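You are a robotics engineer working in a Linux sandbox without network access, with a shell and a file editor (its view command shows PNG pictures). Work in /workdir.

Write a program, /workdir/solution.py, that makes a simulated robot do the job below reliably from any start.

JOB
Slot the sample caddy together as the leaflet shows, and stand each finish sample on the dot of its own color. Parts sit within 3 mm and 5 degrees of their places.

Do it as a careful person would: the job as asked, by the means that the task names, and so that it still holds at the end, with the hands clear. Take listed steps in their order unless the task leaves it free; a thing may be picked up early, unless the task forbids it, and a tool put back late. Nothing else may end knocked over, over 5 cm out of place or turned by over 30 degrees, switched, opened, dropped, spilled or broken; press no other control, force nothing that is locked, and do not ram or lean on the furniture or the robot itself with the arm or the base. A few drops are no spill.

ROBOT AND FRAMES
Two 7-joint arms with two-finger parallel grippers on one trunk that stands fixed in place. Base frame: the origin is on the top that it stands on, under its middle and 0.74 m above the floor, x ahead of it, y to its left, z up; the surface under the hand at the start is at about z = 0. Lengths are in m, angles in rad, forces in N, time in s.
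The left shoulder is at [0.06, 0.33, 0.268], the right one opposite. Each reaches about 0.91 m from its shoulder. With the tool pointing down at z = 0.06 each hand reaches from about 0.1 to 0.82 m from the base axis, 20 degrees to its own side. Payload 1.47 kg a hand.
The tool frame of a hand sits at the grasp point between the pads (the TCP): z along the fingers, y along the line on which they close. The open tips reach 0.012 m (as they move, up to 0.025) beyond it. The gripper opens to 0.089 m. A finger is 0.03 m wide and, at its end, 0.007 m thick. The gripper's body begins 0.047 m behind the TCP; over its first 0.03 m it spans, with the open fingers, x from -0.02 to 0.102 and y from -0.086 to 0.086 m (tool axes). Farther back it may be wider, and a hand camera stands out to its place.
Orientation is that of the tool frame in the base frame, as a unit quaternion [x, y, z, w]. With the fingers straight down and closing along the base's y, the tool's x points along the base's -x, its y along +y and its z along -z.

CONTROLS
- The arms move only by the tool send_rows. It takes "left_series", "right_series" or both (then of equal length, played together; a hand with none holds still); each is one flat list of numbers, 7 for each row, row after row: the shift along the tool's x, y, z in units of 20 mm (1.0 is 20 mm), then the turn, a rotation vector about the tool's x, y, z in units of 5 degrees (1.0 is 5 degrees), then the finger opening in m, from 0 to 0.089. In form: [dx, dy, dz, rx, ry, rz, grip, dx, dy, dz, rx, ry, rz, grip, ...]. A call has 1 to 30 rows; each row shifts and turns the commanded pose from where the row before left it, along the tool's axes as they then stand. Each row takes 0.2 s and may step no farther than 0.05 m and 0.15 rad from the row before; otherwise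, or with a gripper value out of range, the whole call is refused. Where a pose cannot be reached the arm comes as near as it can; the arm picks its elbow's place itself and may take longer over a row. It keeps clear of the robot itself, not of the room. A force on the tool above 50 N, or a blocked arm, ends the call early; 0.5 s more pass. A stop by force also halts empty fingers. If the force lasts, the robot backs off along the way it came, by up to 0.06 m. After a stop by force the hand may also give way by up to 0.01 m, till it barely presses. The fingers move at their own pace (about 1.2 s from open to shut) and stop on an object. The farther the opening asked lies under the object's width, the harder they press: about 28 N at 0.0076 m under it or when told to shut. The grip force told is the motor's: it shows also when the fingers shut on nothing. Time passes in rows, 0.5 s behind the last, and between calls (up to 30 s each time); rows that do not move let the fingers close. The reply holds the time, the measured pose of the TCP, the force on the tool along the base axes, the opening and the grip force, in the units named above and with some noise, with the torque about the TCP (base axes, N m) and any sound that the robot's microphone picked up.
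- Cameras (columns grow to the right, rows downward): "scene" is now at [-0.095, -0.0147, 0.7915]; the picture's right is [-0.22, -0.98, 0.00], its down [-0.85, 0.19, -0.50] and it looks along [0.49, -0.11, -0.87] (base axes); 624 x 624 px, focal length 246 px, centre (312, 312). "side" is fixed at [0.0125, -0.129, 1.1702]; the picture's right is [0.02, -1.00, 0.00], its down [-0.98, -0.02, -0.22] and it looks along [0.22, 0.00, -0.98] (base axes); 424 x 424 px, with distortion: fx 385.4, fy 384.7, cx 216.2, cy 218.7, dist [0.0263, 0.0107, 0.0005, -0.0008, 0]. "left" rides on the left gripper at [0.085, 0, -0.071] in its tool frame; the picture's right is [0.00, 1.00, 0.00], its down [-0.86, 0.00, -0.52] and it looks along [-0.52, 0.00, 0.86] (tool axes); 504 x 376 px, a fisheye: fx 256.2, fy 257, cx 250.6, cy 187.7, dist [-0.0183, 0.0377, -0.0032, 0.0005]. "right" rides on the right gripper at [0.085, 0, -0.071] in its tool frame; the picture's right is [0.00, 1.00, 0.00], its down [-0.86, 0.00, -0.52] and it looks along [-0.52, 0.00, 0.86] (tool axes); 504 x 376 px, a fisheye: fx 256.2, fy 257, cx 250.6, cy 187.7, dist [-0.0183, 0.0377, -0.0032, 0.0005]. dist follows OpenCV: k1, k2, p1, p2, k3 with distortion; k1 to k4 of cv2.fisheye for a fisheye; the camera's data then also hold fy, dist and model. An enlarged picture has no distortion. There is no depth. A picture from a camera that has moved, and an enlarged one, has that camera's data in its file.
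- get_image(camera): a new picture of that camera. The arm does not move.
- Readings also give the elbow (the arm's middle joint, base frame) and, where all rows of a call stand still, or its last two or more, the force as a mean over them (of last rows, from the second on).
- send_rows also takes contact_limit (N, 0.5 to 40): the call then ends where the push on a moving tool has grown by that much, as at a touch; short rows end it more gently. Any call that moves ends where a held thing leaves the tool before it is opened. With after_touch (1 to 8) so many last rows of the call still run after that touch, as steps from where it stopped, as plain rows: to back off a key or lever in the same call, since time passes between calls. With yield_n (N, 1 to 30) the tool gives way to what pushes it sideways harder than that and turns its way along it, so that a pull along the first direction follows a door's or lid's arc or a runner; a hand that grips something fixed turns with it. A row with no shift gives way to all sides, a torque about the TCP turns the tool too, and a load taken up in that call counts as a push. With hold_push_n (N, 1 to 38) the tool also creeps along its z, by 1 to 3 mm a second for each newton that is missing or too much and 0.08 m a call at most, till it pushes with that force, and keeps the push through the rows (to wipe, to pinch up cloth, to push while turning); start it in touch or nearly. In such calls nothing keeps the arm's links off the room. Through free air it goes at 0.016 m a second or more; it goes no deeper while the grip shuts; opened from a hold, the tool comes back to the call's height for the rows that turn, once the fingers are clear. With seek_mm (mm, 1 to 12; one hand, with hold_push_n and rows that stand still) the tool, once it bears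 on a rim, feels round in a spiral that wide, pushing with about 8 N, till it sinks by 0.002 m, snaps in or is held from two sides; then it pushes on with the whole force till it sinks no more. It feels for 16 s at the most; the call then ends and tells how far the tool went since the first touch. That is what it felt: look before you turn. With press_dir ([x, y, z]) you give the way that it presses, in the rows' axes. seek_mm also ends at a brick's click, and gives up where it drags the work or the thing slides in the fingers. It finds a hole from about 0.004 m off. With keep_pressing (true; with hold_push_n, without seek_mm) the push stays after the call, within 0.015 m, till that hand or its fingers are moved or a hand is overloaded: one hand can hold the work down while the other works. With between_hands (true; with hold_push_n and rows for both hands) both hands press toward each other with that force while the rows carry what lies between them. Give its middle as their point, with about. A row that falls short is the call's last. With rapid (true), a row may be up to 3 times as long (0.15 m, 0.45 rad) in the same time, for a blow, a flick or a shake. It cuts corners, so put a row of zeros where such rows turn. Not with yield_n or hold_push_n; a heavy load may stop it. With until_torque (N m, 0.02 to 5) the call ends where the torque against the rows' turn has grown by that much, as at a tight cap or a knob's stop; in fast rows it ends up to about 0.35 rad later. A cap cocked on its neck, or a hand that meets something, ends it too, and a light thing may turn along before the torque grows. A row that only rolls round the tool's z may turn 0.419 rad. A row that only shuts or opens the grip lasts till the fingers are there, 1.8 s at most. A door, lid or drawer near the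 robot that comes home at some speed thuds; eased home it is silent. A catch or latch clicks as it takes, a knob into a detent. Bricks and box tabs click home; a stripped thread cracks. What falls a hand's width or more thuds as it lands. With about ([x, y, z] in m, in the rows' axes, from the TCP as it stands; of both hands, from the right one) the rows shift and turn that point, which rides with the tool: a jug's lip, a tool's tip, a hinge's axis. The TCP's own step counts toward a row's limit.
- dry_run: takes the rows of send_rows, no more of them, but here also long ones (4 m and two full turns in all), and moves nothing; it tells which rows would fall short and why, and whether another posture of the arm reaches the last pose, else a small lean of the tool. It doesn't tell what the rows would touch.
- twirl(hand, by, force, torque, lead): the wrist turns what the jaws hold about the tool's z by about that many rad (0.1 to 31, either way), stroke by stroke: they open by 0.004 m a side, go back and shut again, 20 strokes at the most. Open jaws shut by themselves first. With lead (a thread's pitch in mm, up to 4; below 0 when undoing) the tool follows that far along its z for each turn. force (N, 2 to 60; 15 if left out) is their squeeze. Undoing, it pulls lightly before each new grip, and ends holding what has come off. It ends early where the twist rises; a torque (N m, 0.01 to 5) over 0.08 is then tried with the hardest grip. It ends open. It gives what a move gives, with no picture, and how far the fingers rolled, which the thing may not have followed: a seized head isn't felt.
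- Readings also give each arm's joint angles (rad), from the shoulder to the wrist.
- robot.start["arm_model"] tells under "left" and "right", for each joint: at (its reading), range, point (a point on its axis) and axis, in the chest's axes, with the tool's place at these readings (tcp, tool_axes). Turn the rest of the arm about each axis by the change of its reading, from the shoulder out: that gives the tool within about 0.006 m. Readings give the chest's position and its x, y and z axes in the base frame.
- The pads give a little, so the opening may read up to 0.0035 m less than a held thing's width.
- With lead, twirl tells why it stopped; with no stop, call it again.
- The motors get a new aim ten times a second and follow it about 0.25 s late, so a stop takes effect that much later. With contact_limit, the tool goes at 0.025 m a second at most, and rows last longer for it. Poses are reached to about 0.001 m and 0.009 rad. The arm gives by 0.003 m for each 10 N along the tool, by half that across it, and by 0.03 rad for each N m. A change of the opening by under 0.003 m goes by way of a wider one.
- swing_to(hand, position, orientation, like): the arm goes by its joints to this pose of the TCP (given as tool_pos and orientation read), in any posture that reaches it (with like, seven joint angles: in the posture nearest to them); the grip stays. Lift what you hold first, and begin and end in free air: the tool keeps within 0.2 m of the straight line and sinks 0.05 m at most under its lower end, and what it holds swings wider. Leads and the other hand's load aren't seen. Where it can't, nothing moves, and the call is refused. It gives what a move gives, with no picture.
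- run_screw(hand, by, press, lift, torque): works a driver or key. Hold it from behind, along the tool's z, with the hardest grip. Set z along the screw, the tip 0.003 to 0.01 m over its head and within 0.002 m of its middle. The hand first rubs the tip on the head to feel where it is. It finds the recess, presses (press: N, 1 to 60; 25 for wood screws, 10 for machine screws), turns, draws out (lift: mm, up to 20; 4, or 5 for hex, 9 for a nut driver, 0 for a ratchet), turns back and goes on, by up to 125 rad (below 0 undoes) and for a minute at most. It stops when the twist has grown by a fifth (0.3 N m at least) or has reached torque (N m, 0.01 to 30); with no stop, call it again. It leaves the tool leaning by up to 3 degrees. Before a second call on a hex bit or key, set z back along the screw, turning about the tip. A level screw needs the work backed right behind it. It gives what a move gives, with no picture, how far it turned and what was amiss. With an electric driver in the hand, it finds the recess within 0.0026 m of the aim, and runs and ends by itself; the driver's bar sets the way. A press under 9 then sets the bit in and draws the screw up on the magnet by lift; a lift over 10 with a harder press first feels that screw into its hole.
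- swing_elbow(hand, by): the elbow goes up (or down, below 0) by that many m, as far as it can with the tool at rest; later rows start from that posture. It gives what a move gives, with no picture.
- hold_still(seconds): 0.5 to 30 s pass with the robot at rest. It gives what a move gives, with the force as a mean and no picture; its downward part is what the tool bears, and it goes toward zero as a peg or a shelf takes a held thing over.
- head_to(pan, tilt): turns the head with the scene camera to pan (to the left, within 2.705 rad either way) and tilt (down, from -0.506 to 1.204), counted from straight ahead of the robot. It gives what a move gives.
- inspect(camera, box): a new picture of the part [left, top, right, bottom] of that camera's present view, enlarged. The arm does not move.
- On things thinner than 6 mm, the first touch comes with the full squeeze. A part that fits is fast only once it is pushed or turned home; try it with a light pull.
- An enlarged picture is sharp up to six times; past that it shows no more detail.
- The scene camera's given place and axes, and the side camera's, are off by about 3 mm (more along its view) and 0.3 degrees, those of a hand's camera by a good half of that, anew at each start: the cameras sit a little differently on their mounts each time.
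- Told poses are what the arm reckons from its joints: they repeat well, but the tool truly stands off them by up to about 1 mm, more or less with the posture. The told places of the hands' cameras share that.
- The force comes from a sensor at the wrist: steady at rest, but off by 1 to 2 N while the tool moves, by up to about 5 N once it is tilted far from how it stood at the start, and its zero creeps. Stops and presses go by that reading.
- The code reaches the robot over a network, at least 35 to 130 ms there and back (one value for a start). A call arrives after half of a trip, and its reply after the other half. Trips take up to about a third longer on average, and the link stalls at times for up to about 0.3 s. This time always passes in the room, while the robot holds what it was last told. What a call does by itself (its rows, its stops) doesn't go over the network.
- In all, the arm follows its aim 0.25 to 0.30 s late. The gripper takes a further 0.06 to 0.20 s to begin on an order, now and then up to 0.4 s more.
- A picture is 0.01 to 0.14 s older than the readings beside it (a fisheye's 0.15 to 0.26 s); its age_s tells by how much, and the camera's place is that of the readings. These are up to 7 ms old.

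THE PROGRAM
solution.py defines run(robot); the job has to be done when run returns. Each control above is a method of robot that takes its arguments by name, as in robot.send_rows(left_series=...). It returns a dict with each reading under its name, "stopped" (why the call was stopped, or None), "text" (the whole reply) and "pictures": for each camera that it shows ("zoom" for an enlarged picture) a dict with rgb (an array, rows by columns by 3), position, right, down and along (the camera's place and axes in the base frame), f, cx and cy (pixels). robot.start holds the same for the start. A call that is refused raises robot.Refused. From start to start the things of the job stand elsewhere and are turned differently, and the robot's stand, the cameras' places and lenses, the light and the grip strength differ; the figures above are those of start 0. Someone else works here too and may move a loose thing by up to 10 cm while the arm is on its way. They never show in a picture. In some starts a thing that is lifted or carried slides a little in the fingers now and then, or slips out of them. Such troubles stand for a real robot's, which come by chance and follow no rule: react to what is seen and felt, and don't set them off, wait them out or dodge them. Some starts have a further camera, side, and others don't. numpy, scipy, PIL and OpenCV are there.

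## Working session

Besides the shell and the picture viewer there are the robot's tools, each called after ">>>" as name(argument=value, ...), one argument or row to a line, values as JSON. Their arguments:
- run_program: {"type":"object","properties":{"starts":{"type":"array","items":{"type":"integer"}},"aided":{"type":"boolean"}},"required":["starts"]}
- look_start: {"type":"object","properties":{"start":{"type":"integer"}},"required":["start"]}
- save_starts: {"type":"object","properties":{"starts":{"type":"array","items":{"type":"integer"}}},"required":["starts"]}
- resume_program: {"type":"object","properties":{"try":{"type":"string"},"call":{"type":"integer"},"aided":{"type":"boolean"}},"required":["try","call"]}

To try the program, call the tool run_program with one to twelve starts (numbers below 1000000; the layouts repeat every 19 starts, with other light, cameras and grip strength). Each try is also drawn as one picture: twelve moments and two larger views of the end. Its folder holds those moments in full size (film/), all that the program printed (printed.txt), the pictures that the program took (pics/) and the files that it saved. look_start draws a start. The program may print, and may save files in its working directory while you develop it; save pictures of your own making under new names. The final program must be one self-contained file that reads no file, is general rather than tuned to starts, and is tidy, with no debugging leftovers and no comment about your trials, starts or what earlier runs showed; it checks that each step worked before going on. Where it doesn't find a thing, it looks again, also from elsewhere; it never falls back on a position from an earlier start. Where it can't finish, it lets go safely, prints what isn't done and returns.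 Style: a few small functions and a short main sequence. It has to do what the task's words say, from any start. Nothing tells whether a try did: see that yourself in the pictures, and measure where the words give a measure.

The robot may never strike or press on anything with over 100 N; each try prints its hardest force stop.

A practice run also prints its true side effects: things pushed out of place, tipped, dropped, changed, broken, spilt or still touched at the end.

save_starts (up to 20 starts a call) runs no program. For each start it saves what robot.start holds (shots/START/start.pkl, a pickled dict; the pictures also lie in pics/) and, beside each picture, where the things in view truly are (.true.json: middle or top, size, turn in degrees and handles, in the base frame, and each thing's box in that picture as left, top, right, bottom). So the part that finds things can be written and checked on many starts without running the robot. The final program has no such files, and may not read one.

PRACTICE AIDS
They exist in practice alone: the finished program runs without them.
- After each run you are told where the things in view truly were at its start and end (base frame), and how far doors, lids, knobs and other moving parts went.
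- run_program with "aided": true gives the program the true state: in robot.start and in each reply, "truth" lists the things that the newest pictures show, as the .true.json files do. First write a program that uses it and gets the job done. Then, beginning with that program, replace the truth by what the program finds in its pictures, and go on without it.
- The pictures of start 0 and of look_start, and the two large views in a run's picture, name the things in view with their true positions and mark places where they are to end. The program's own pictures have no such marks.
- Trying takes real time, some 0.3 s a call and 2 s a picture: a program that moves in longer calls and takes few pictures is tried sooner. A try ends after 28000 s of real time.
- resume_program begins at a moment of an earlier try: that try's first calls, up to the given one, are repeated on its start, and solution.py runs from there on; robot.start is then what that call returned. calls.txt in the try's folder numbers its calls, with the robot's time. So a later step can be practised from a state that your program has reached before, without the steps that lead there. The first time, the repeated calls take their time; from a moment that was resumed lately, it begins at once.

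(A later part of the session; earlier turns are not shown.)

```bash
cd /workdir && wc -l src/*.py *.py && cat src/p1_geometry.py src/p2_vision.py
```

```text
   268 src/p1_geometry.py
   178 src/p2_vision.py
   247 src/p3_arm.py
   114 src/p4_bench.py
   175 src/p5_cell.py
   174 src/p6_work.py
    11 build.py
    27 cam.py
    36 dev.py
    48 e1.py
    83 e2.py
    41 exp.py
    29 fake.py
    33 kin.py
    57 log.py
    26 m2.py
    39 ov.py
    29 rect.py
    15 sheet.py
  1236 solution.py
    15 t1.py
    28 t2.py
    15 t3.py
    14 t_bench.py
    26 t_plan.py
    31 t_scan.py
    15 truth.py
  3010 total
"""Slot the sample caddy together and stand each finish sample on the dot of its own color.

The scene camera finds the bench and the parts, a hand camera measures each part and its place
by fitting their edges, and a box model of the arms keeps every move clear of the room.
A pose is a 4 x 4 matrix in the robot's base frame; lengths are in m unless marked as mm.
"""
import copy
import itertools
from contextlib import suppress
from dataclasses import dataclass, field

import cv2
import numpy as np
from scipy import ndimage
from scipy.optimize import linear_sum_assignment
from scipy.sparse.csgraph import dijkstra
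from scipy.spatial.transform import Rotation

MM = 0.001
DEG = np.pi / 180
RANDOM = np.random.default_rng(0)
inv, norm = np.linalg.inv, np.linalg.norm


class Failed(Exception):
    """A step did not work."""


# ---------------------------------------------------------------- poses

def pose(x=0.0, y=0.0, z=0.0, rx=0.0, ry=0.0, rz=0.0):
    """A shift and a rotation vector as a pose; arrays give a stack of poses."""
    v = np.stack(np.broadcast_arrays(x, y, z, rx, ry, rz), -1).astype(float)
    T = np.tile(np.eye(4), v.shape[:-1] + (1, 1))
    T[..., :3, :3] = Rotation.from_rotvec(v[..., 3:].reshape(-1, 3)).as_matrix().reshape(v.shape[:-1] + (3, 3))
    T[..., :3, 3] = v[..., :3]
    return T


def vector(T):
    """The shift and rotation vector of a pose or a stack of poses."""
    turn = Rotation.from_matrix(T[..., :3, :3].reshape(-1, 3, 3)).as_rotvec()
    return np.concatenate([T[..., :3, 3], turn.reshape(T.shape[:-2] + (3,))], -1)


def grid(**ranges):
    """All poses whose named freedoms run from -limit to limit, each given as (limit, step)."""
    axes = [np.arange(-round(limit / step), round(limit / step) + 1) * step for limit, step in ranges.values()]
    return pose(**{name: values.ravel() for name, values in zip(ranges, np.meshgrid(*axes))})


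def apply(T, points):
    return points @ np.swapaxes(T[..., :3, :3], -1, -2) + T[..., None, :3, 3]


def unit(v):
    return v / np.maximum(norm(v, axis=-1, keepdims=True), 1e-12)


def heading(T):
    return np.arctan2(T[1, 0], T[0, 0])


def apart(A, B):
    return norm(A[..., :3, 3] - B[..., :3, 3], axis=-1)


# ---------------------------------------------------------------- boxes: what is in the way of an arm or of a view

@dataclass
class Boxes:
    """Rounded boxes: the poses of their middles, and rows of three half sizes and a radius."""
    T: np.ndarray
    size: np.ndarray

    def __getitem__(self, which):
        return Boxes(self.T[..., which, :, :], self.size[which])

    def __add__(self, other):
        return Boxes(np.concatenate([self.T, other.T], -3), np.vstack([self.size, other.size]))

    def at(self, T):
        return Boxes(T[..., None, :, :] @ self.T, self.size)

    def grown(self, by):
        return Boxes(self.T, self.size + [0, 0, 0, by])

    def lowest(self):
        return (self.T[..., 2, 3] - (abs(self.T[..., 2, :3]) * self.size[:, :3]).sum(-1) - self.size[:, 3]).min(-1)

    def hide(self, eye, points):
        """Which points lie in or behind one of the boxes, seen from the eye."""
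        rays, middles = points - eye, self.T[:, :3, 3] - eye
        aside = (middles ** 2).sum(1) - np.maximum(unit(rays) @ middles.T, 0) ** 2
        i, j = np.nonzero(aside < (norm(self.size[:, :3], axis=1) + self.size[:, 3]) ** 2)
        start, way = (np.einsum("nki,nk->ni", self.T[j, :3, :3], v) for v in (-middles[j], rays[i]))
        half = self.size[j, :3] + self.size[j, 3:]
        ends = (np.stack([-half, half]) - start) / (way + 1e-12)
        hit = (ends.min(0).max(1, initial=0) < ends.max(0).min(1, initial=1)) & (abs(start) > half).any(1)
        return np.bincount(i[hit], minlength=len(points)) > 0

    def gap(self, others, far=0.05):
        """For each of a stack of placings, at least how far these boxes are from the others."""
        local = apply(inv(others.T), self.T[:, None, :, :3, 3])
        rough = norm(np.maximum(abs(local) - others.size[:, None, :3], 0), axis=-1) - others.size[:, None, 3]
        row, j, i = np.nonzero(rough - norm(self.size[:, :3], axis=1) - self.size[:, 3] < far)
        other = np.broadcast_to(others.T, self.T.shape[:1] + others.T.shape[-3:])[row, j]
        between, a, b, gaps = inv(self.T[row, i]) @ other, self.size[i], others.size[j], []
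        for T, own, foreign in ((between, a, b), (inv(between), b, a)):
            clear = abs(T[:, :3, 3]) - own[:, :3] - (abs(T[:, :3, :3]) * foreign[:, None, :3]).sum(-1)
            gaps.append(norm(np.maximum(clear, 0), axis=1) + np.minimum(clear.max(1), 0))
        least = np.full(len(self.T), far)
        np.minimum.at(least, row, np.maximum(*gaps) - a[:, 3] - b[:, 3])
        return least


def boxes(*rows, radius=0.0):
    """Boxes from rows of x0, x1, y0, y1, z0, z1 in mm, the rounding included."""
    ends = np.reshape(rows, (-1, 3, 2)) * MM
    halves = np.maximum(np.ptp(ends, axis=2) / 2 - radius * MM, 0)
    return Boxes(pose(*ends.mean(2).T), np.c_[halves, np.full(len(ends), radius * MM)])


def beads(a, b, radius):
    """A row of balls from a to b (mm)."""
    middles = np.linspace(a, b, 1 + int(np.ceil(norm(np.subtract(a, b)) / radius)))
    return boxes(*np.repeat(middles, 2, 1) + np.tile([-radius, radius], 3), radius=radius)


def joined(several):
    return sum(several, boxes())


# ---------------------------------------------------------------- shapes of the parts

class Prism:
    """An outline (mm) in the x-y plane of `frame`, drawn out along z from `low` to `high`."""

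    def __init__(self, outline, low, high, frame=np.eye(4)):
        self.outline, self.low, self.high, self.frame = np.array(outline) * MM, low * MM, high * MM, frame

    def at(self, T):
        return Prism(self.outline / MM, self.low / MM, self.high / MM, T @ self.frame)

    def edges(self, step):
        """Rows of point, tangent and the normals of both faces."""
        sides = np.roll(self.outline, -1, 0) - self.outline
        normals = np.c_[unit(sides)[:, ::-1] * [1, -1], np.zeros(len(sides))]
        rows = []
        for i, (a, side) in enumerate(zip(self.outline, sides)):
            rows += line([*a, self.low], [*(a + side), self.low], normals[i], [0, 0, -1], step)
            rows += line([*a, self.high], [*(a + side), self.high], normals[i], [0, 0, 1], step)
            rows += line([*a, self.low], [*a, self.high], normals[i - 1], normals[i], step)
        return moved(np.array(rows), self.frame)

    def hides(self, T, eye, points):
        """Which points this solid, standing at T, hides from the eye."""
        into = inv(T @ self.frame)
        eye = apply(into, eye[None])[0]
        ray = apply(into, points) - eye
        ends = (np.array([self.low + 0.1 * MM, self.high - 0.1 * MM]) - eye[2]) / (ray[:, 2:] + 1e-12)
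        enter = np.maximum(ends.min(1), 0)[:, None]
        leave = np.minimum(ends.max(1), 1 - 0.8 * MM / norm(ray, axis=1))[:, None]
        corner = self.outline - eye[:2]
        side = np.roll(corner, -1, 0) - corner
        det = ray[:, :1] * side[:, 1] - ray[:, 1:2] * side[:, 0] + 1e-15
        along = (corner[:, 0] * side[:, 1] - corner[:, 1] * side[:, 0]) / det
        share = (corner[:, 0] * ray[:, 1:2] - corner[:, 1] * ray[:, :1]) / det
        crosses = (share >= 0) & (share < 1)
        through = (crosses & (along > enter) & (along < leave)).any(1)
        return (enter < leave)[:, 0] & (through | ((crosses & (along > leave)).sum(1) % 2 == 1))


def line(a, b, normal_a, normal_b, step):
    a, b = np.array(a), np.array(b)
    count = max(1, round(norm(b - a) / step))
    return [[a + (b - a) * (i + 0.5) / count, unit(b - a), normal_a, normal_b] for i in range(count)]


def moved(edges, T):
    out = edges @ np.swapaxes(T[..., None, :3, :3], -1, -2)
    out[..., 0, :] += T[..., None, :3, 3]
    return out


def rectangle(x0, x1, y0, y1):
    return [(x0, y0), (x1, y0), (x1, y1), (x0, y1)]


def circle(radius):
    return [(radius * np.cos(t), radius * np.sin(t)) for t in np.arange(0, 360, 10) * DEG]


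def mirrored(half):
    return half + [(-x, z) for x, z in reversed(half)]


def notch(x, mouth, way):
    """A chamfered notch in the edge at the height `mouth`, cut upward (way 1) or downward (-1)."""
    half = [(5.9, 0), (3.4, 2.5), (3.4, 25)]
    return [(x + way * side * dx, mouth + way * dz) for side, run in ((-1, half), (1, half[::-1])) for dx, dz in run]


@dataclass(eq=False)
class Shape:
    """A kind of thing: solids and marks for the cameras, boxes for the planner."""
    name: str
    solids: list
    boxes: Boxes
    step: float
    symmetry: int = 2
    marks: list = field(default_factory=list)

    def __post_init__(self):
        rows = [solid.edges(self.step) for solid in self.solids]
        for mark in self.marks:
            for a, b in zip(np.array(mark) * MM, np.roll(mark, -1, 0) * MM):
                rows.append(line([*a, 0], [*b, 0], [0, 0, 1], [0, 0, 1], self.step))
        self.edges = np.vstack(rows)
        self.top = self.edges[:, 0, 2].max()
        self.turns = pose(rz=np.arange(self.symmetry) * 2 * np.pi / self.symmetry)


UPRIGHT = pose(rx=np.pi / 2)
SLOTS_Y = (-96, -32, 32, 96)
SIDES_X = (55, -55)
DOTS = [(x, y) for x in (27.5, -27.5) for y in (64, 0, -64)]
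BASE_TOP = 20 * MM
COMB = notch(32, 0, 1) + notch(96, 0, 1) + [(110.5, 0), (113, 2.5), (113, 50)]
TABBED = [(16, 0), (16, -8), (18, -10), (38, -10), (40, -8), (40, 0), (72, 0), (72, 47.5), (69.5, 50)]

DIVIDER = Shape("short divider", [Prism(mirrored(TABBED + notch(55, 50, -1) + notch(0, 50, -1)[:3]), -3, 3, UPRIGHT)],
                boxes((-72, 72, -3, 3, -10, 50)), 1.5 * MM)
LONG_SIDE = Shape("long side", [Prism(mirrored(COMB), -3, 3, UPRIGHT)], boxes((-113, 113, -3, 3, 0, 50)), 1.5 * MM)
HANDLE = Shape("handle panel", [Prism(mirrored(COMB + [(78, 50), (58, 115), (51, 122), (40, 125)]), -3, 3, UPRIGHT)],
               boxes((-113, 113, -3, 3, 0, 50), (-53, 53, -3, 3, 50, 125))
               + joined(boxes((-25, 0, -3, 3, 0, 72)).at(pose(rz=turn) @ pose(0.078, 0, 0.05, ry=-17 * DEG)) for turn in (0, np.pi)),
               1.5 * MM)
CLIP = Shape("corner clip", [Prism(rectangle(-11.5, 11.5, -11.5, 11.5), 0, 22)],
             boxes((-11.5, 11.5, -11.5, 11.5, 0, 22)), MM, 4)
SAMPLE = Shape("finish sample", [Prism(circle(22.5), 0, 80)], boxes((-21, 21, -21, 21, 0, 80)), 3 * MM, 12)
BASE = Shape("base", [Prism(rectangle(-84, 84, -125, 125), -20, 0)], boxes((-84, 84, -125, 125, -20, 0)), 3 * MM,
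             marks=[rectangle(x - 12.5, x + 12.5, y - 3.4, y + 3.4) for x in (-28, 28) for y in SLOTS_Y])


@dataclass(eq=False)
class Thing:
    """A thing of some shape at the pose T."""
    shape: Shape
    T: np.ndarray
    color: np.ndarray = None

    @property
    def boxes(self):
        return self.shape.boxes.at(self.T)


def filled_rack(name, length, width, boards):
    """A rack with boards (shape, y, z in mm) standing in it, as one shape; its first box is the rack's own."""
    held = [Thing(shape, pose(0, y * MM, z * MM)) for shape, y, z in boards]
    solids = [Prism(rectangle(-length, length, -width, width), 0, 24)] + [board.shape.solids[0].at(board.T) for board in held]
    block = boxes((-length, length, -width, width, 0, 24))
    return Shape(name, solids, joined([block] + [board.boxes for board in held]), 3 * MM), held


RACKS = [filled_rack("divider rack", 60, 78, [(DIVIDER, y, 16) for y in (-60, -20, 20, 60)]),
         filled_rack("panel rack", 80, 63, [(LONG_SIDE, 45, 6), (LONG_SIDE, 0, 6), (HANDLE, -45, 6)])]


# ---------------------------------------------------------------- pictures

class Picture:
    """A picture with its camera's place and lens; `mount` corrects the told place."""

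    def __init__(self, data, mount=np.eye(4)):
        self.data = data
        axes = np.array([data[name] for name in ("right", "down", "along")]).T
        self.T = pose(*data["position"], *Rotation.from_matrix(axes).as_rotvec()) @ mount
        self.size = np.array(data["rgb"].shape[1::-1])
        self.mat, self.screens = np.zeros(3), boxes()
        self.fisheye = data.get("model") == "fisheye"
        self.rgb = cv2.GaussianBlur(np.asarray(data["rgb"], np.float32) + 25, (0, 0), 0.6)

    @property
    def eye(self):
        return self.T[:3, 3]

    def project(self, points):
        data = self.data
        v = (points - self.eye) @ self.T[:3, :3]
        if self.fisheye:
            radius = np.maximum(np.hypot(v[..., 0], v[..., 1]), 1e-9)
            angle = np.arctan2(radius, v[..., 2])
            scale = angle * np.polyval([*data["dist"][::-1], 1], angle ** 2) / radius
        else:
            scale = 1 / np.maximum(v[..., 2], 1e-6)
        return v[..., :2] * scale[..., None] * [data["f"], data.get("fy", data["f"])] + [data["cx"], data["cy"]]

    def shows(self, uv):
        inside = ((uv > 4) & (uv < self.size - 4)).all(-1)
        return inside & (norm(uv - self.size / 2, axis=-1) < 0.53 * self.size[0]) if self.fisheye else inside

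    def sees(self, points, screens):
        """Which points lie in the picture and are not hidden by the boxes `screens`."""
        seen = self.shows(self.project(points))
        seen[seen] = ~screens.hide(self.eye, points[seen])
        return seen

    def colors(self, uv):
        """The colors at the pixel positions uv."""
        flat = np.clip(uv.reshape(-1, 2) - 0.5, -10, 9000).astype(np.float32)
        rows = np.resize(flat, (len(flat) // 1000 + 1, 1000, 2))
        values = cv2.remap(self.rgb, rows, None, cv2.INTER_LINEAR, borderMode=cv2.BORDER_REPLICATE)
        return values.reshape(-1, 3)[:len(flat)].reshape(uv.shape[:-1] + (3,))

    def tones(self, uv):
        return np.log(self.colors(uv))


# ---------------------------------------------------------------- fitting a shape to the edges in pictures

def facing(picture, edges):
    """Which edges are turned to the camera, and which of them are marks or part of the outline."""
    view = unit(picture.eye - edges[..., 0, :])
    along, first, second = (np.einsum("...i,...i", edges[..., k, :], view) for k in (1, 2, 3))
    bend = np.einsum("...i,...i", edges[..., 2, :], edges[..., 3, :])
    front = (np.maximum(first, second) > 0) & (abs(along) < 0.985)
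    outline = front & ((first * second < 0) | (bend > 0.9999))
    return outline | (front & (bend < 0.9)), outline


def front_edges(picture, shape, T):
    """The edges of a shape at T that it does not itself hide from the camera."""
    edges = moved(shape.edges, T)
    keep, _ = facing(picture, edges)
    for solid in shape.solids:
        keep[keep] = ~solid.hides(T, picture.eye, edges[keep, 0])
    return shape.edges[keep]


def in_view(picture, screens, edges, T):
    return edges[picture.sees(apply(T, edges[:, 0]), screens)]


def edge_pixels(picture, edges, T):
    """Where the edges lie in the picture, their normals there, and the pixels per m."""
    points = apply(T, edges[:, 0])
    uv = picture.project(points)
    tangent = unit(picture.project(apply(T, edges[:, 0] + 0.1 * MM * edges[:, 1])) - uv)
    return uv, tangent[..., ::-1] * [1, -1], picture.data["f"] / norm(points - picture.eye, axis=-1)


def nearest_edges(picture, uv, normal, reach):
    """Along each normal, the offset (px) of the best color step within `reach` px, and its strength."""
    half = int(np.ceil(reach.max())) + 2
    steps = np.arange(-half, half + 1)
    across = uv[:, None] + normal[:, None] * steps[:, None]
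    profile = np.mean([picture.colors(across + k * normal[:, None, ::-1] * [1, -1]) for k in (-1, 0, 1)], 0)
    strength = norm(np.gradient(profile, axis=1) / profile.mean(1, keepdims=True), axis=-1)
    peaks = (strength >= np.roll(strength, 1, 1)) & (strength > np.roll(strength, -1, 1))
    peaks &= abs(steps) <= reach[:, None]
    best = np.argmax(peaks * np.sqrt(strength) * (1 - 0.6 * (steps / reach[:, None]) ** 2), 1).clip(1, 2 * half - 1)
    rows = np.arange(len(uv))
    before, at, after = (strength[rows, best + k] for k in (-1, 0, 1))
    return steps[best] + 0.5 * (before - after) / np.minimum(before - 2 * at + after, -1e-9), at * peaks[rows, best]


def doubt(x=0.0, y=0.0, z=0.0, rx=0.0, ry=0.0, rz=0.0):
    """Likely errors of a pose, given in mm and degrees."""
    return np.maximum([x * MM, y * MM, z * MM, rx * DEG, ry * DEG, rz * DEG], 1e-6)


@dataclass
class Fit:
    """A fitted pose. Of its outline, the part `shown` is in view, and of that, `share` was found."""
    T: np.ndarray
    share: float = 0.0
    shown: float = 0.0
    closeness: float = 0.0
    mount: np.ndarray = None

    @property
    def score(self):
        return self.share * min(1, self.shown / 0.5)


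def refine(views, shape, T, spread, reach, mount_spread=doubt()):
    """Fit the pose T to the edges in views (picture, screens), looking `reach` m to either side."""
    spread, change = np.r_[spread, mount_spread], np.zeros(12)
    for step, reach in enumerate(np.geomspace(reach, 0.3 * MM, 8)):
        nudged = change + np.vstack([np.zeros(12), 1e-5 * np.eye(12)])
        poses = [picture.T @ inv(picture.T @ pose(*nudged.T[6:])) @ T @ pose(*nudged.T[:6]) for picture, _ in views]
        if step % 4 == 0:
            front = [front_edges(picture, shape, at[0]) for (picture, _), at in zip(views, poses)]
            visible = [in_view(*view, edges, at[0]) for view, edges, at in zip(views, front, poses)]
        if sum(map(len, visible)) < 20:
            return Fit(T)
        rows = []
        for (picture, _), edges, at in zip(views, visible, poses):
            if len(edges):
                uv, normal, scale = edge_pixels(picture, edges, at[0])
                pixels = np.maximum(reach * scale, 2.0)
                miss, strength = nearest_edges(picture, uv, normal, pixels)
                slope = ((picture.project(apply(at[1:], edges[:, 0])) - uv) * normal).sum(-1).T / 1e-5
                rows.append(np.c_[slope, miss, np.clip(strength / 0.03 - 0.7, 0, 1) / (1 + (2.5 * miss / pixels) ** 2)])
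        slope, miss, weight = np.split(np.vstack(rows), [12, 13], 1)
        change += np.linalg.solve((slope * weight).T @ slope + np.diag(spread ** -2),
                                  (slope * weight).T @ miss[:, 0] - change / spread ** 2)
    outline, whole = (np.concatenate([facing(view[0], moved(edges, at[0]))[1] for view, edges, at in zip(views, some, poses)])
                      for some in (visible, front))
    share = np.sum(weight[outline] > 0.35) / (1 + outline.sum())
    return Fit(T @ pose(*change[:6]), share, outline.sum() / (1 + whole.sum()), weight.mean(), pose(*change[6:]))


def edge_scores(picture, edges, poses, blur):
    """For each pose, how well the edges that face the camera lie on color steps, from 0 to 1."""
    scores = []
    for stack in np.array_split(poses, 1 + len(poses) * len(edges) // 200000):
        uv, normal, scale = edge_pixels(picture, edges, stack)
        gap = normal * np.maximum(blur * scale, 1.2)[..., None]
        step = norm(picture.tones(uv + gap) - picture.tones(uv - gap), axis=-1)
        counted, _ = facing(picture, moved(edges, stack))
        scores.append((np.tanh(step / 0.25) * picture.shows(uv) * counted).sum(-1) / (1 + counted.sum(-1)))
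    return np.concatenate(scores)


def locate(view, shape, poses, blur, spread, tries=3):
    """Score the poses, which lie close together, refine the best few, and return the best fit."""
    middle = poses[len(poses) // 2]
    edges = in_view(*view, front_edges(view[0], shape, middle), middle)
    if len(edges) < 20:
        return Fit(poses[0])
    edges = edges[::1 + len(edges) // 150]
    scores, marks, fits = edge_scores(view[0], edges, poses, blur), apply(poses, edges[::15, 0]), []
    for _ in range(tries):
        best = np.argmax(scores)
        fits.append(refine([view], shape, poses[best], spread, max(2 * blur, 2 * MM)))
        scores[abs(marks - marks[best]).max((1, 2)) < max(2.5 * blur, 3 * MM)] = -1
    return max(fits, key=lambda fit: fit.closeness)


def track(view, shape, T, poses, blur, spread):
    """Fit a thing at T; unless that fits well, look for it among the poses too."""
    fit = refine([view], shape, T, spread, 2 * MM)
    return fit if fit.share > 0.88 else max(fit, locate(view, shape, poses, blur, spread, 5), key=lambda fit: fit.closeness)
```

```bash
cd /workdir && cat src/p3_arm.py src/p4_bench.py
```

```text
# ---------------------------------------------------------------- an arm: its model and its moves

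# The right arm's links with all joints at zero, from the shoulder: link, from, to, radius (mm).
LINKS = [(0, (0, 0, -258), (0, 0, -258), 66), (0, (-68, 0, -228), (-68, 0, -228), 28),
         (0, (0, 0, -210), (0, 0, -110), 52),
         (1, (0, 0, -55), (0, 0, -55), 52), (1, (0, -5, 0), (0, 30, 0), 55),
         (2, (0, 90, 0), (0, 80, 80), 53), (2, (0, 40, 120), (0, 0, 160), 53),
         (3, (0, 0, 205), (52, 15, 293), 53), (3, (52, -30, 293), (52, -30, 293), 51),
         (4, (52, -80, 293), (-25, -80, 370), 51), (4, (-25, -40, 370), (-25, -40, 370), 51),
         (4, (-25, 0, 370), (-25, 0, 465), 49), (5, (-25, -20, 505), (-25, -60, 570), 42),
         (5, (-25, -55, 605), (-25, -50, 636), 42), (6, (-25, 0, 636), (-101, 0, 625), 47),
         (6, (-101, 0, 665), (-101, 0, 705), 44)]
BODY = (boxes((-26, 26, -52, 52, -85, -47), (-33, 33, -52, 52, -125, -85), radius=8)
        + boxes((-38, 38, -50, 50, -160, -115), radius=20) + boxes((-57, -30, -14, 14, -121, -82)))
CAMERA = boxes((74, 111, -14, 14, -99, -65), (55, 80, -7, 7, -114, -88), (30, 55, -7, 7, -130, -104))
POST = (boxes((-50, 50, -50, 50, -30, 40), radius=30) + boxes((-35, 35, -30, 30, 0, 80), (-145, 78, -29, 29, 70, 112))
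        + boxes((-27, 27, -18, 18, 0, 660)).at(pose(-0.017, 0, 0.1, ry=-13 * DEG))
        + boxes((-200, -125, -40, 40, 700, 860)))
WRAPS = np.arange(7) % 2 == 0


def tip_reach(opening):
    """How far the finger tips reach past the tool point."""
    return np.interp(opening, [0.024, 0.045, 0.060, 0.089], [0.025, 0.024, 0.022, 0.012])


def fingers(opening):
    pad, tip = opening / MM / 2, tip_reach(opening) / MM
    out, back = (np.interp(opening, [0.006, 0.024, 0.045, 0.060, 0.089], values)
                 for values in ([57, 65, 73, 79, 87], [-34, -38, -44, -50, -60]))
    middle = (pad + 16 + out) / 2
    rows = np.array([(-15.5, 15.5, pad, pad + 7, tip - 9, tip), (-15.5, 15.5, pad, pad + 13, tip - 42, tip - 9),
                     (-15, 15, pad, pad + 21, -55, tip - 42), (-9, 9, pad, middle, -70, tip - 46),
                     (-8, 8, middle, out, back - 38, (tip - 46 + back) / 2)])
    return boxes(*rows, *rows * [1, 1, -1, -1, 1, 1])


def shortest_path(postures, is_free):
    """The postures, by number, that lead from the first to the second along free joint lines."""
    cost = (norm((postures[:, None] - postures) * [1, 1, 0.8, 0.8, 0.4, 0.5, 0.2], axis=-1) + 0.2) ** 1.1
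    checked = set()
    for _ in range(500):
        total, towards = dijkstra(cost, indices=1, return_predecessors=True)
        if np.isinf(total[0]):
            break
        path = [0]
        while path[-1] != 1:
            path.append(towards[path[-1]])
        for i, j in set(zip(path, path[1:])) - checked:
            if not is_free(np.linspace(postures[i], postures[j], 2 + int(cost[i, j] / 0.05))):
                cost[i, j] = cost[j, i] = np.inf
                break
            checked.add((i, j))
        else:
            return path[1:]
    return []


class Arm:
    """One arm: its kinematics, its shape and its commanded pose."""

    def __init__(self, robot, hand):
        self.robot, self.hand = robot, hand
        self.reading, self.load, self.mount = robot.start, None, np.eye(4)
        model = robot.start["arm_model"][hand]
        chest = pose(*robot.start["chest position"])
        chest[:3, :3] = np.transpose(robot.start["chest axes"])
        self.limits = np.array(model["range"]).T
        self.set_axes(unit(np.array(model["axis"]) @ chest[:3, :3].T), apply(chest, np.array(model["point"])))
        self.opening, self.aim = self.gap, pose(*self.tool[:3, 3])
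        self.aim[:3, :3] = chest[:3, :3] @ Rotation.from_matrix(model["tool_axes"]).inv().as_matrix()
        self.lens = Picture(robot.start["pictures"][hand])
        self.camera = inv(self.aim) @ self.lens.T
        home = self.frames(-np.array(model["at"]))
        self.tool_home = home[7] @ self.aim
        self.set_axes(*self.joint_lines(home))
        side = np.array([1, -1 if hand == "left" else 1, 1])
        parts = [(link, beads(a * side, b * side, radius)) for link, a, b, radius in LINKS]
        self.balls = joined(part for _, part in parts).at(pose(*self.points[0]))
        self.link = np.concatenate([[link] * len(part.size) for link, part in parts])
        self.pool = self.random_postures(4000)
        self.pool_tools = self.tool_at(self.pool)

    # kinematics

    def set_axes(self, axes, points):
        self.axes, self.points, self.twists = axes, points, np.zeros((7, 4, 4))
        self.twists[:, :3, :3] = np.cross(np.eye(3), axes[:, None])
        self.twists[:, :3, 3] = np.cross(points, axes)

    def frames(self, q):
        """How each link has moved at the joint angles q."""
        angle = q[..., None, None]
        turns = np.eye(4) + np.sin(angle) * self.twists + (1 - np.cos(angle)) * (self.twists @ self.twists)
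        start = np.broadcast_to(np.eye(4), q.shape[:-1] + (4, 4))
        return np.stack(list(itertools.accumulate(np.moveaxis(turns, -3, 0), np.matmul, initial=start)), -3)

    def joint_lines(self, frames):
        axes, points = (np.einsum("...kij,kj->...ki", frames[..., :7, :3, :3], v) for v in (self.axes, self.points))
        return axes, points + frames[..., :7, :3, 3]

    def tool_at(self, q):
        return self.frames(q)[..., 7, :, :] @ self.tool_home

    def solve(self, targets, q, steps):
        """Step the postures q toward the tool poses by the least joint motion; also tell which arrived."""
        for _ in range(steps):
            frames = self.frames(q)
            tool, (axes, points) = frames[:, 7] @ self.tool_home, self.joint_lines(frames)
            jacobian = np.concatenate([np.cross(axes, tool[:, None, :3, 3] - points), axes], -1)
            error = np.c_[(targets - tool)[..., :3, 3], vector(targets @ inv(tool))[:, 3:]]
            change = (jacobian @ np.linalg.solve(jacobian.mT @ jacobian + 1e-4 * np.eye(6), error[..., None]))[..., 0]
            q = q + change / np.maximum(1, abs(change).max(1, keepdims=True) / 0.6)
        return q, norm(error, axis=1) < 0.002

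    def random_postures(self, count):
        """Postures with the elbow up and the tool about downward."""
        q = RANDOM.uniform([-2.6, -1.3, -1.3, 0.7, -0.6, -0.5, -3], [2.9, 1.1, 1.3, 2.9, 0.6, 0.5, 3], (count, 7))
        q[:, 5] += np.pi - q[:, 1] - q[:, 3]
        return q.clip(*self.limits)

    def hand_boxes(self, opening, load=None):
        """The gripper, and what it holds, in the tool's frame."""
        return BODY + CAMERA + fingers(opening) + (load.boxes if load else boxes())

    def arm_boxes(self, q):
        return Boxes(self.frames(q)[..., self.link, :, :] @ self.balls.T, self.balls.size)

    def boxes_at(self, q, loaded=True):
        return self.arm_boxes(q) + self.hand_boxes(self.gap, self.load if loaded else None).at(self.tool_at(q))

    def sight(self, q):
        """A stand-in for the picture that the hand camera would take in the posture q."""
        picture = copy.copy(self.lens)
        picture.T = self.tool_at(q) @ self.camera
        return picture

    def clearance(self, q, hand, obstacles):
        """For each posture, how far the arm is from the obstacles, and it and its hand from itself."""
        balls = self.arm_boxes(q)
        far_end = balls[self.link > 4] + hand.at(self.tool_at(q))
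        return np.minimum(balls[self.link > 1].gap(obstacles), far_end.gap(balls[self.link < 3]))

    # planning

    def postures_for(self, paths, hand, obstacles, seeds=10):
        """For each path of tool poses, the best posture to start it from, and its cost (inf for none)."""
        distance = apart(paths[:, :1], self.pool_tools) + RANDOM.uniform(0, 0.12, (len(paths), len(self.pool)))
        q = self.pool[np.argsort(distance, 1)[:, :seeds]]
        q[:, 0] = self.q
        targets = np.repeat(paths, seeds, 0)
        q, good = self.solve(targets[:, 0], q.reshape(-1, 7), 14)
        track = [np.where(WRAPS, (q + np.pi) % (2 * np.pi) - np.pi, q)]
        for step in range(1, paths.shape[1]):
            q, arrived = self.solve(targets[:, step], track[-1], 3)
            track.append(q)
            good &= arrived
        track = np.stack(track, 1)
        slack = np.minimum(track - self.limits[0], self.limits[1] - track).min((1, 2))
        motion = abs(np.diff(track, axis=1)).max(2, initial=0).sum(1)
        good &= (slack > 0.06) & (motion < 0.1 + 7 * apart(targets[:, 0], targets[:, -1]))
        gap = np.zeros(len(track))
        if good.any():
            checked = track[good][:, np.unique(np.linspace(0, paths.shape[1] - 1, 3).astype(int))]
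            gap[good] = self.clearance(checked.reshape(-1, 7), hand, obstacles).reshape(len(checked), -1).min(1)
        cost = (0.06 / np.maximum(gap, MM) + 0.2 / np.clip(slack, 0.01, 0.4) + 0.5 * motion
                + 0.3 * abs(track[:, 0, [2, 4]]).sum(1) + 0.1 * norm(track[:, 0] - self.q, axis=1))
        cost = np.where(good & (gap > 8 * MM), cost, np.inf).reshape(-1, seeds)
        return track[:, 0].reshape(-1, seeds, 7)[np.arange(len(paths)), cost.argmin(1)], cost.min(1)

    def room_left(self, q, obstacles, height):
        """For each posture, how far the arm and its hand are from the obstacles, and the hand above that height."""
        hand = self.hand_boxes(self.gap, self.load)
        placed = hand.at(self.tool_at(q))
        return np.min([self.clearance(q, hand, obstacles), placed.gap(obstacles), placed.lowest() - height], 0)

    def route(self, goal, obstacles, height):
        """Postures that lead to the goal along straight joint lines, clear of the obstacles and above that height."""
        def gaps(q):
            return self.room_left(q, obstacles, height)

        ends = np.array([self.q, goal])
        need = min(0.03, gaps(ends).min() - 2 * MM)
        for spread in (0.8, 1.2, 0.5):
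            near = ends[0] + RANDOM.choice([0, 0, 0.25, 0.5, 0.75, 1, 1], (400, 1)) * (ends[1] - ends[0])
            near += RANDOM.normal(size=(400, 7)) * RANDOM.uniform(0.1, spread, (400, 1))
            nodes = np.vstack([near, self.random_postures(100)]).clip(*self.limits + [[0.1], [-0.1]])
            nodes = np.vstack([ends, nodes[gaps(nodes) > max(need, 0.02)]])
            if path := shortest_path(nodes, lambda q: gaps(q).min() >= need):
                return nodes[path]
        raise Failed(f"the {self.hand} arm finds no free way")

    # readings and moves

    @property
    def q(self):
        return np.array(self.reading[f"{self.hand}_joint angles"])

    @property
    def gap(self):
        return self.reading[f"{self.hand}_finger_gap"]

    @property
    def tool(self):
        turn = Rotation.from_quat(self.reading[f"{self.hand}_orientation"]).as_rotvec()
        return pose(*self.reading[f"{self.hand}_tool_pos"], *turn)

    def call(self, control, **arguments):
        try:
            self.reading = getattr(self.robot, control)(**arguments)
        except self.robot.Refused as refusal:
            raise Failed(f"{control} was refused: {refusal}") from None
        return self.reading

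    def swing(self, q):
        """Go to the posture q along the straight joint line, in legs that keep the tool's way flat."""
        way = self.tool_at(np.linspace(self.q, q, 11))
        bulge = way[:, :3, 3] - np.linspace(way[0, :3, 3], way[-1, :3, 3], 11)
        if norm(bulge, axis=1).max() > 0.15 or way[:, 2, 3].min() < way[[0, -1], 2, 3].min() - 0.03:
            self.swing((self.q + q) / 2)
            return self.swing(q)
        for _ in range(2):
            self.call("swing_to", hand=self.hand, position=way[-1, :3, 3].tolist(), like=q.tolist(),
                      orientation=Rotation.from_matrix(way[-1, :3, :3]).as_quat().tolist())
            self.aim = way[-1]
            if self.reading["stopped"] or apart(self.aim, self.tool) > 5 * MM:
                self.aim = self.tool
                raise Failed(f"the {self.hand} arm did not arrive: {self.reading['stopped']}")
            if apart(self.arm_boxes(q).T, self.arm_boxes(self.q).T).max() < 0.01:
                return

    def move(self, *targets, opening=None, step=0.03, **options):
        """Go through the tool poses in straight lines. Returns why the move was stopped, if it was."""
        self.opening = self.opening if opening is None else opening
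        rows = []
        for target in targets or [self.aim]:
            change = vector(inv(self.aim) @ target)
            count = int(np.clip(np.ceil(max(norm(change[:3]) / step, norm(change[3:]) / 0.13)), 1, 30 // max(1, len(targets))))
            way = self.aim @ pose(*np.outer(change, np.linspace(0, 1, count + 1)))
            rows += [[*row, self.opening] for row in vector(inv(way[:-1]) @ way[1:]) / np.repeat([0.02, 5 * DEG], 3)]
            self.aim = target
        self.call("send_rows", **{f"{self.hand}_series": np.ravel(rows).tolist()}, **options)
        if self.reading["stopped"] or apart(self.aim, self.tool) > 3 * MM:
            self.aim = self.tool
        return self.reading["stopped"]


# ---------------------------------------------------------------- finding the bench, the base and the parts

def lattice(x0, x1, y0, y1, step, z=0.0):
    return np.stack(np.broadcast_arrays(np.arange(x0, x1, step)[:, None], np.arange(y0, y1, step), z), -1)


def commonest_tone(picture, points, screens):
    """The color that most of the points in view have."""
    points = points.reshape(-1, 3)
    tones = picture.tones(picture.project(points[picture.sees(points, screens)]))
    tones = tones[::1 + len(tones) // 300]
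    hues = tones - tones.mean(1, keepdims=True)
    alike = norm(hues[:, None] - hues, axis=-1) < 0.05
    return np.median(tones[alike[np.argmax(alike.sum(1))]], 0) if len(tones) else np.zeros(3)


def tint(picture, points):
    """The colors at the points, taken against the mat's: free of the camera's cast and exposure."""
    return picture.tones(picture.project(points)) - picture.mat


def off_mat(picture, points):
    change = tint(picture, points)
    light = change.mean(-1)
    return (norm(change - light[..., None], axis=-1) > 0.085) | (light < -0.7) | (light > 0.5)


def find_bench(picture, screens):
    """The mat's pose, points all over it, and boxes for the walls around it and for the leaflet on it."""
    cells = lattice(-0.4, 1.2, -1.2, 1.2, 0.004)
    mat = picture.sees(cells.reshape(-1, 3), POST).reshape(cells.shape[:2]) & ~off_mat(picture, cells)
    pieces, _ = ndimage.label(ndimage.binary_opening(mat, np.ones((11, 11))))
    points = cells[(pieces > 0) & (np.bincount(pieces.ravel())[pieces] > 800)]
    if len(points) < 10000:
        raise Failed("the bench is not in view")
    middle, size, angle = cv2.minAreaRect(points[:, :2].astype(np.float32))
    T, (x, y) = pose(*middle, rz=((angle + 45) % 90 - 45) * DEG), np.sort(size) / 2
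    cells = lattice(-x, x, -y, y, 0.004)
    points = apply(T, cells.reshape(-1, 3))
    covered = (off_mat(picture, points) & picture.sees(points, screens)).reshape(cells.shape[:2])
    pieces, _ = ndimage.label(ndimage.binary_opening(covered, np.ones((25, 25))))
    around = [(x + 0.005, 2, -2, 2, 0, 2), (-2, 2, y + 0.005, 2, 0, 2), (-2, 2, -2, -y - 0.005, 0, 0.25)]
    for piece in set(pieces[-5]) - {0}:
        foot = int(np.median(np.argmax(pieces == piece, 0)[pieces[-5] == piece]))
        edge = cells[foot + 5, pieces[foot + 5] == piece, 1]
        around.append((cells[foot, 0, 0] - 0.005, 2, edge.min() - 0.005, edge.max() + 0.005, 0, 0.4))
    return T, points.reshape(cells.shape), boxes(*np.array(around) / MM).at(T)


def find_base(picture, screens, bench, ground):
    """The light, warm board of the base's size, fitted to its outline, slots and dots."""
    cells = ground + [0, 0, BASE_TOP]
    color = tint(picture, cells)
    wood = ((color[..., 0] - color[..., 2] > 0.55) & (color.mean(-1) > 0)).astype(np.float32)
    patch, turns, scores = lattice(-0.18, 0.181, -0.18, 0.181, 0.004), np.arange(-90, 90, 3) * DEG, []
    for turn in turns:
        beyond = (abs(apply(pose(rz=-turn), patch)[..., :2]) - BASE.boxes.size[0, :2]).max(-1)
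        scores.append(cv2.filter2D(wood, -1, np.where(beyond < 0, 1.0, -1.0 * (beyond < 0.02))))
    turn, row, column = np.unravel_index(np.argmax(scores), np.shape(scores))
    poses = (pose(*cells[row, column], rz=heading(bench) + turns[turn])
             @ grid(x=(0.008, 0.002), y=(0.008, 0.002), rz=(3 * DEG, DEG)))
    return locate((picture, screens), BASE, poses, 3 * MM, doubt(5, 5, 0, 0, 0, 2))


def disc_color(picture, screens, T):
    """The color of a level disc at T, a dot or the top of a sample; NaN unless all of it is in view."""
    points = apply(T, lattice(-0.01, 0.011, -0.01, 0.011, 0.004).reshape(-1, 3))
    return np.median(tint(picture, points), 0) if picture.sees(points, screens).all() else np.full(3, np.nan)


def core(shape, scale):
    """Points about the shape's first box, at that share of its half sizes."""
    box = shape.boxes[0]
    return apply(box.T, np.array(list(itertools.product([-scale, 0, scale], repeat=3))) * box.size[:3])


def is_gone(picture, screens, thing):
    """Whether the picture shows mat where the thing should be."""
    points = apply(thing.T, core(thing.shape, 0.5))
    return np.mean(picture.sees(points, screens) & ~off_mat(picture, points)) > 0.7


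def stands_out(picture, screens, shape, T):
    """Whether there is mostly mat around a thing at T, as far as known things do not hide it."""
    edges = moved(shape.edges, T)
    middle = apply(T, core(shape, 0))[0]
    outline = edges[facing(picture, edges)[1], 0]
    ring = outline + unit(outline - middle) * 0.012
    ring = ring[picture.sees(on_bench(picture, ring), screens)]
    return np.sum(~off_mat(picture, ring)) >= 0.45 * len(ring)


def on_bench(picture, points):
    """Where the rays to the points meet the bench."""
    return picture.eye + (points - picture.eye) * picture.eye[2] / (picture.eye[2] - points[:, 2:])


def search(picture, screens, shape, rests, ground):
    """A few fits of the shape, in one of the attitudes `rests`, to what is neither mat nor known."""
    inner = core(shape, 0.6)
    middle = apply(rests[0], inner).mean(0)
    spots = ground.reshape(-1, 3) + middle
    spots = spots[picture.shows(picture.project(spots)) & off_mat(picture, spots)]
    spots = spots[picture.sees(on_bench(picture, spots), screens) & picture.sees(spots, screens)]
    poses, fits = (pose(*(spots - middle).T)[:, None] @ rests).reshape(-1, 4, 4), []
    poses = poses[off_mat(picture, apply(poses, inner)).mean(1) > 0.85]
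    if len(poses):
        scores = edge_scores(picture, shape.edges[::1 + len(shape.edges) // 400], poses, 2.5 * MM)
        while len(fits) < 4 and scores.max() > 0:
            T = poses[np.argmax(scores)]
            scores[apart(poses, T) < 0.012] = -1
            fits.append(refine([(picture, screens)], shape, T, doubt(4, 4, 0, 0, 0, 8 if shape is CLIP else 1), 4 * MM))
    return sorted(fits, key=lambda fit: -fit.score)
```

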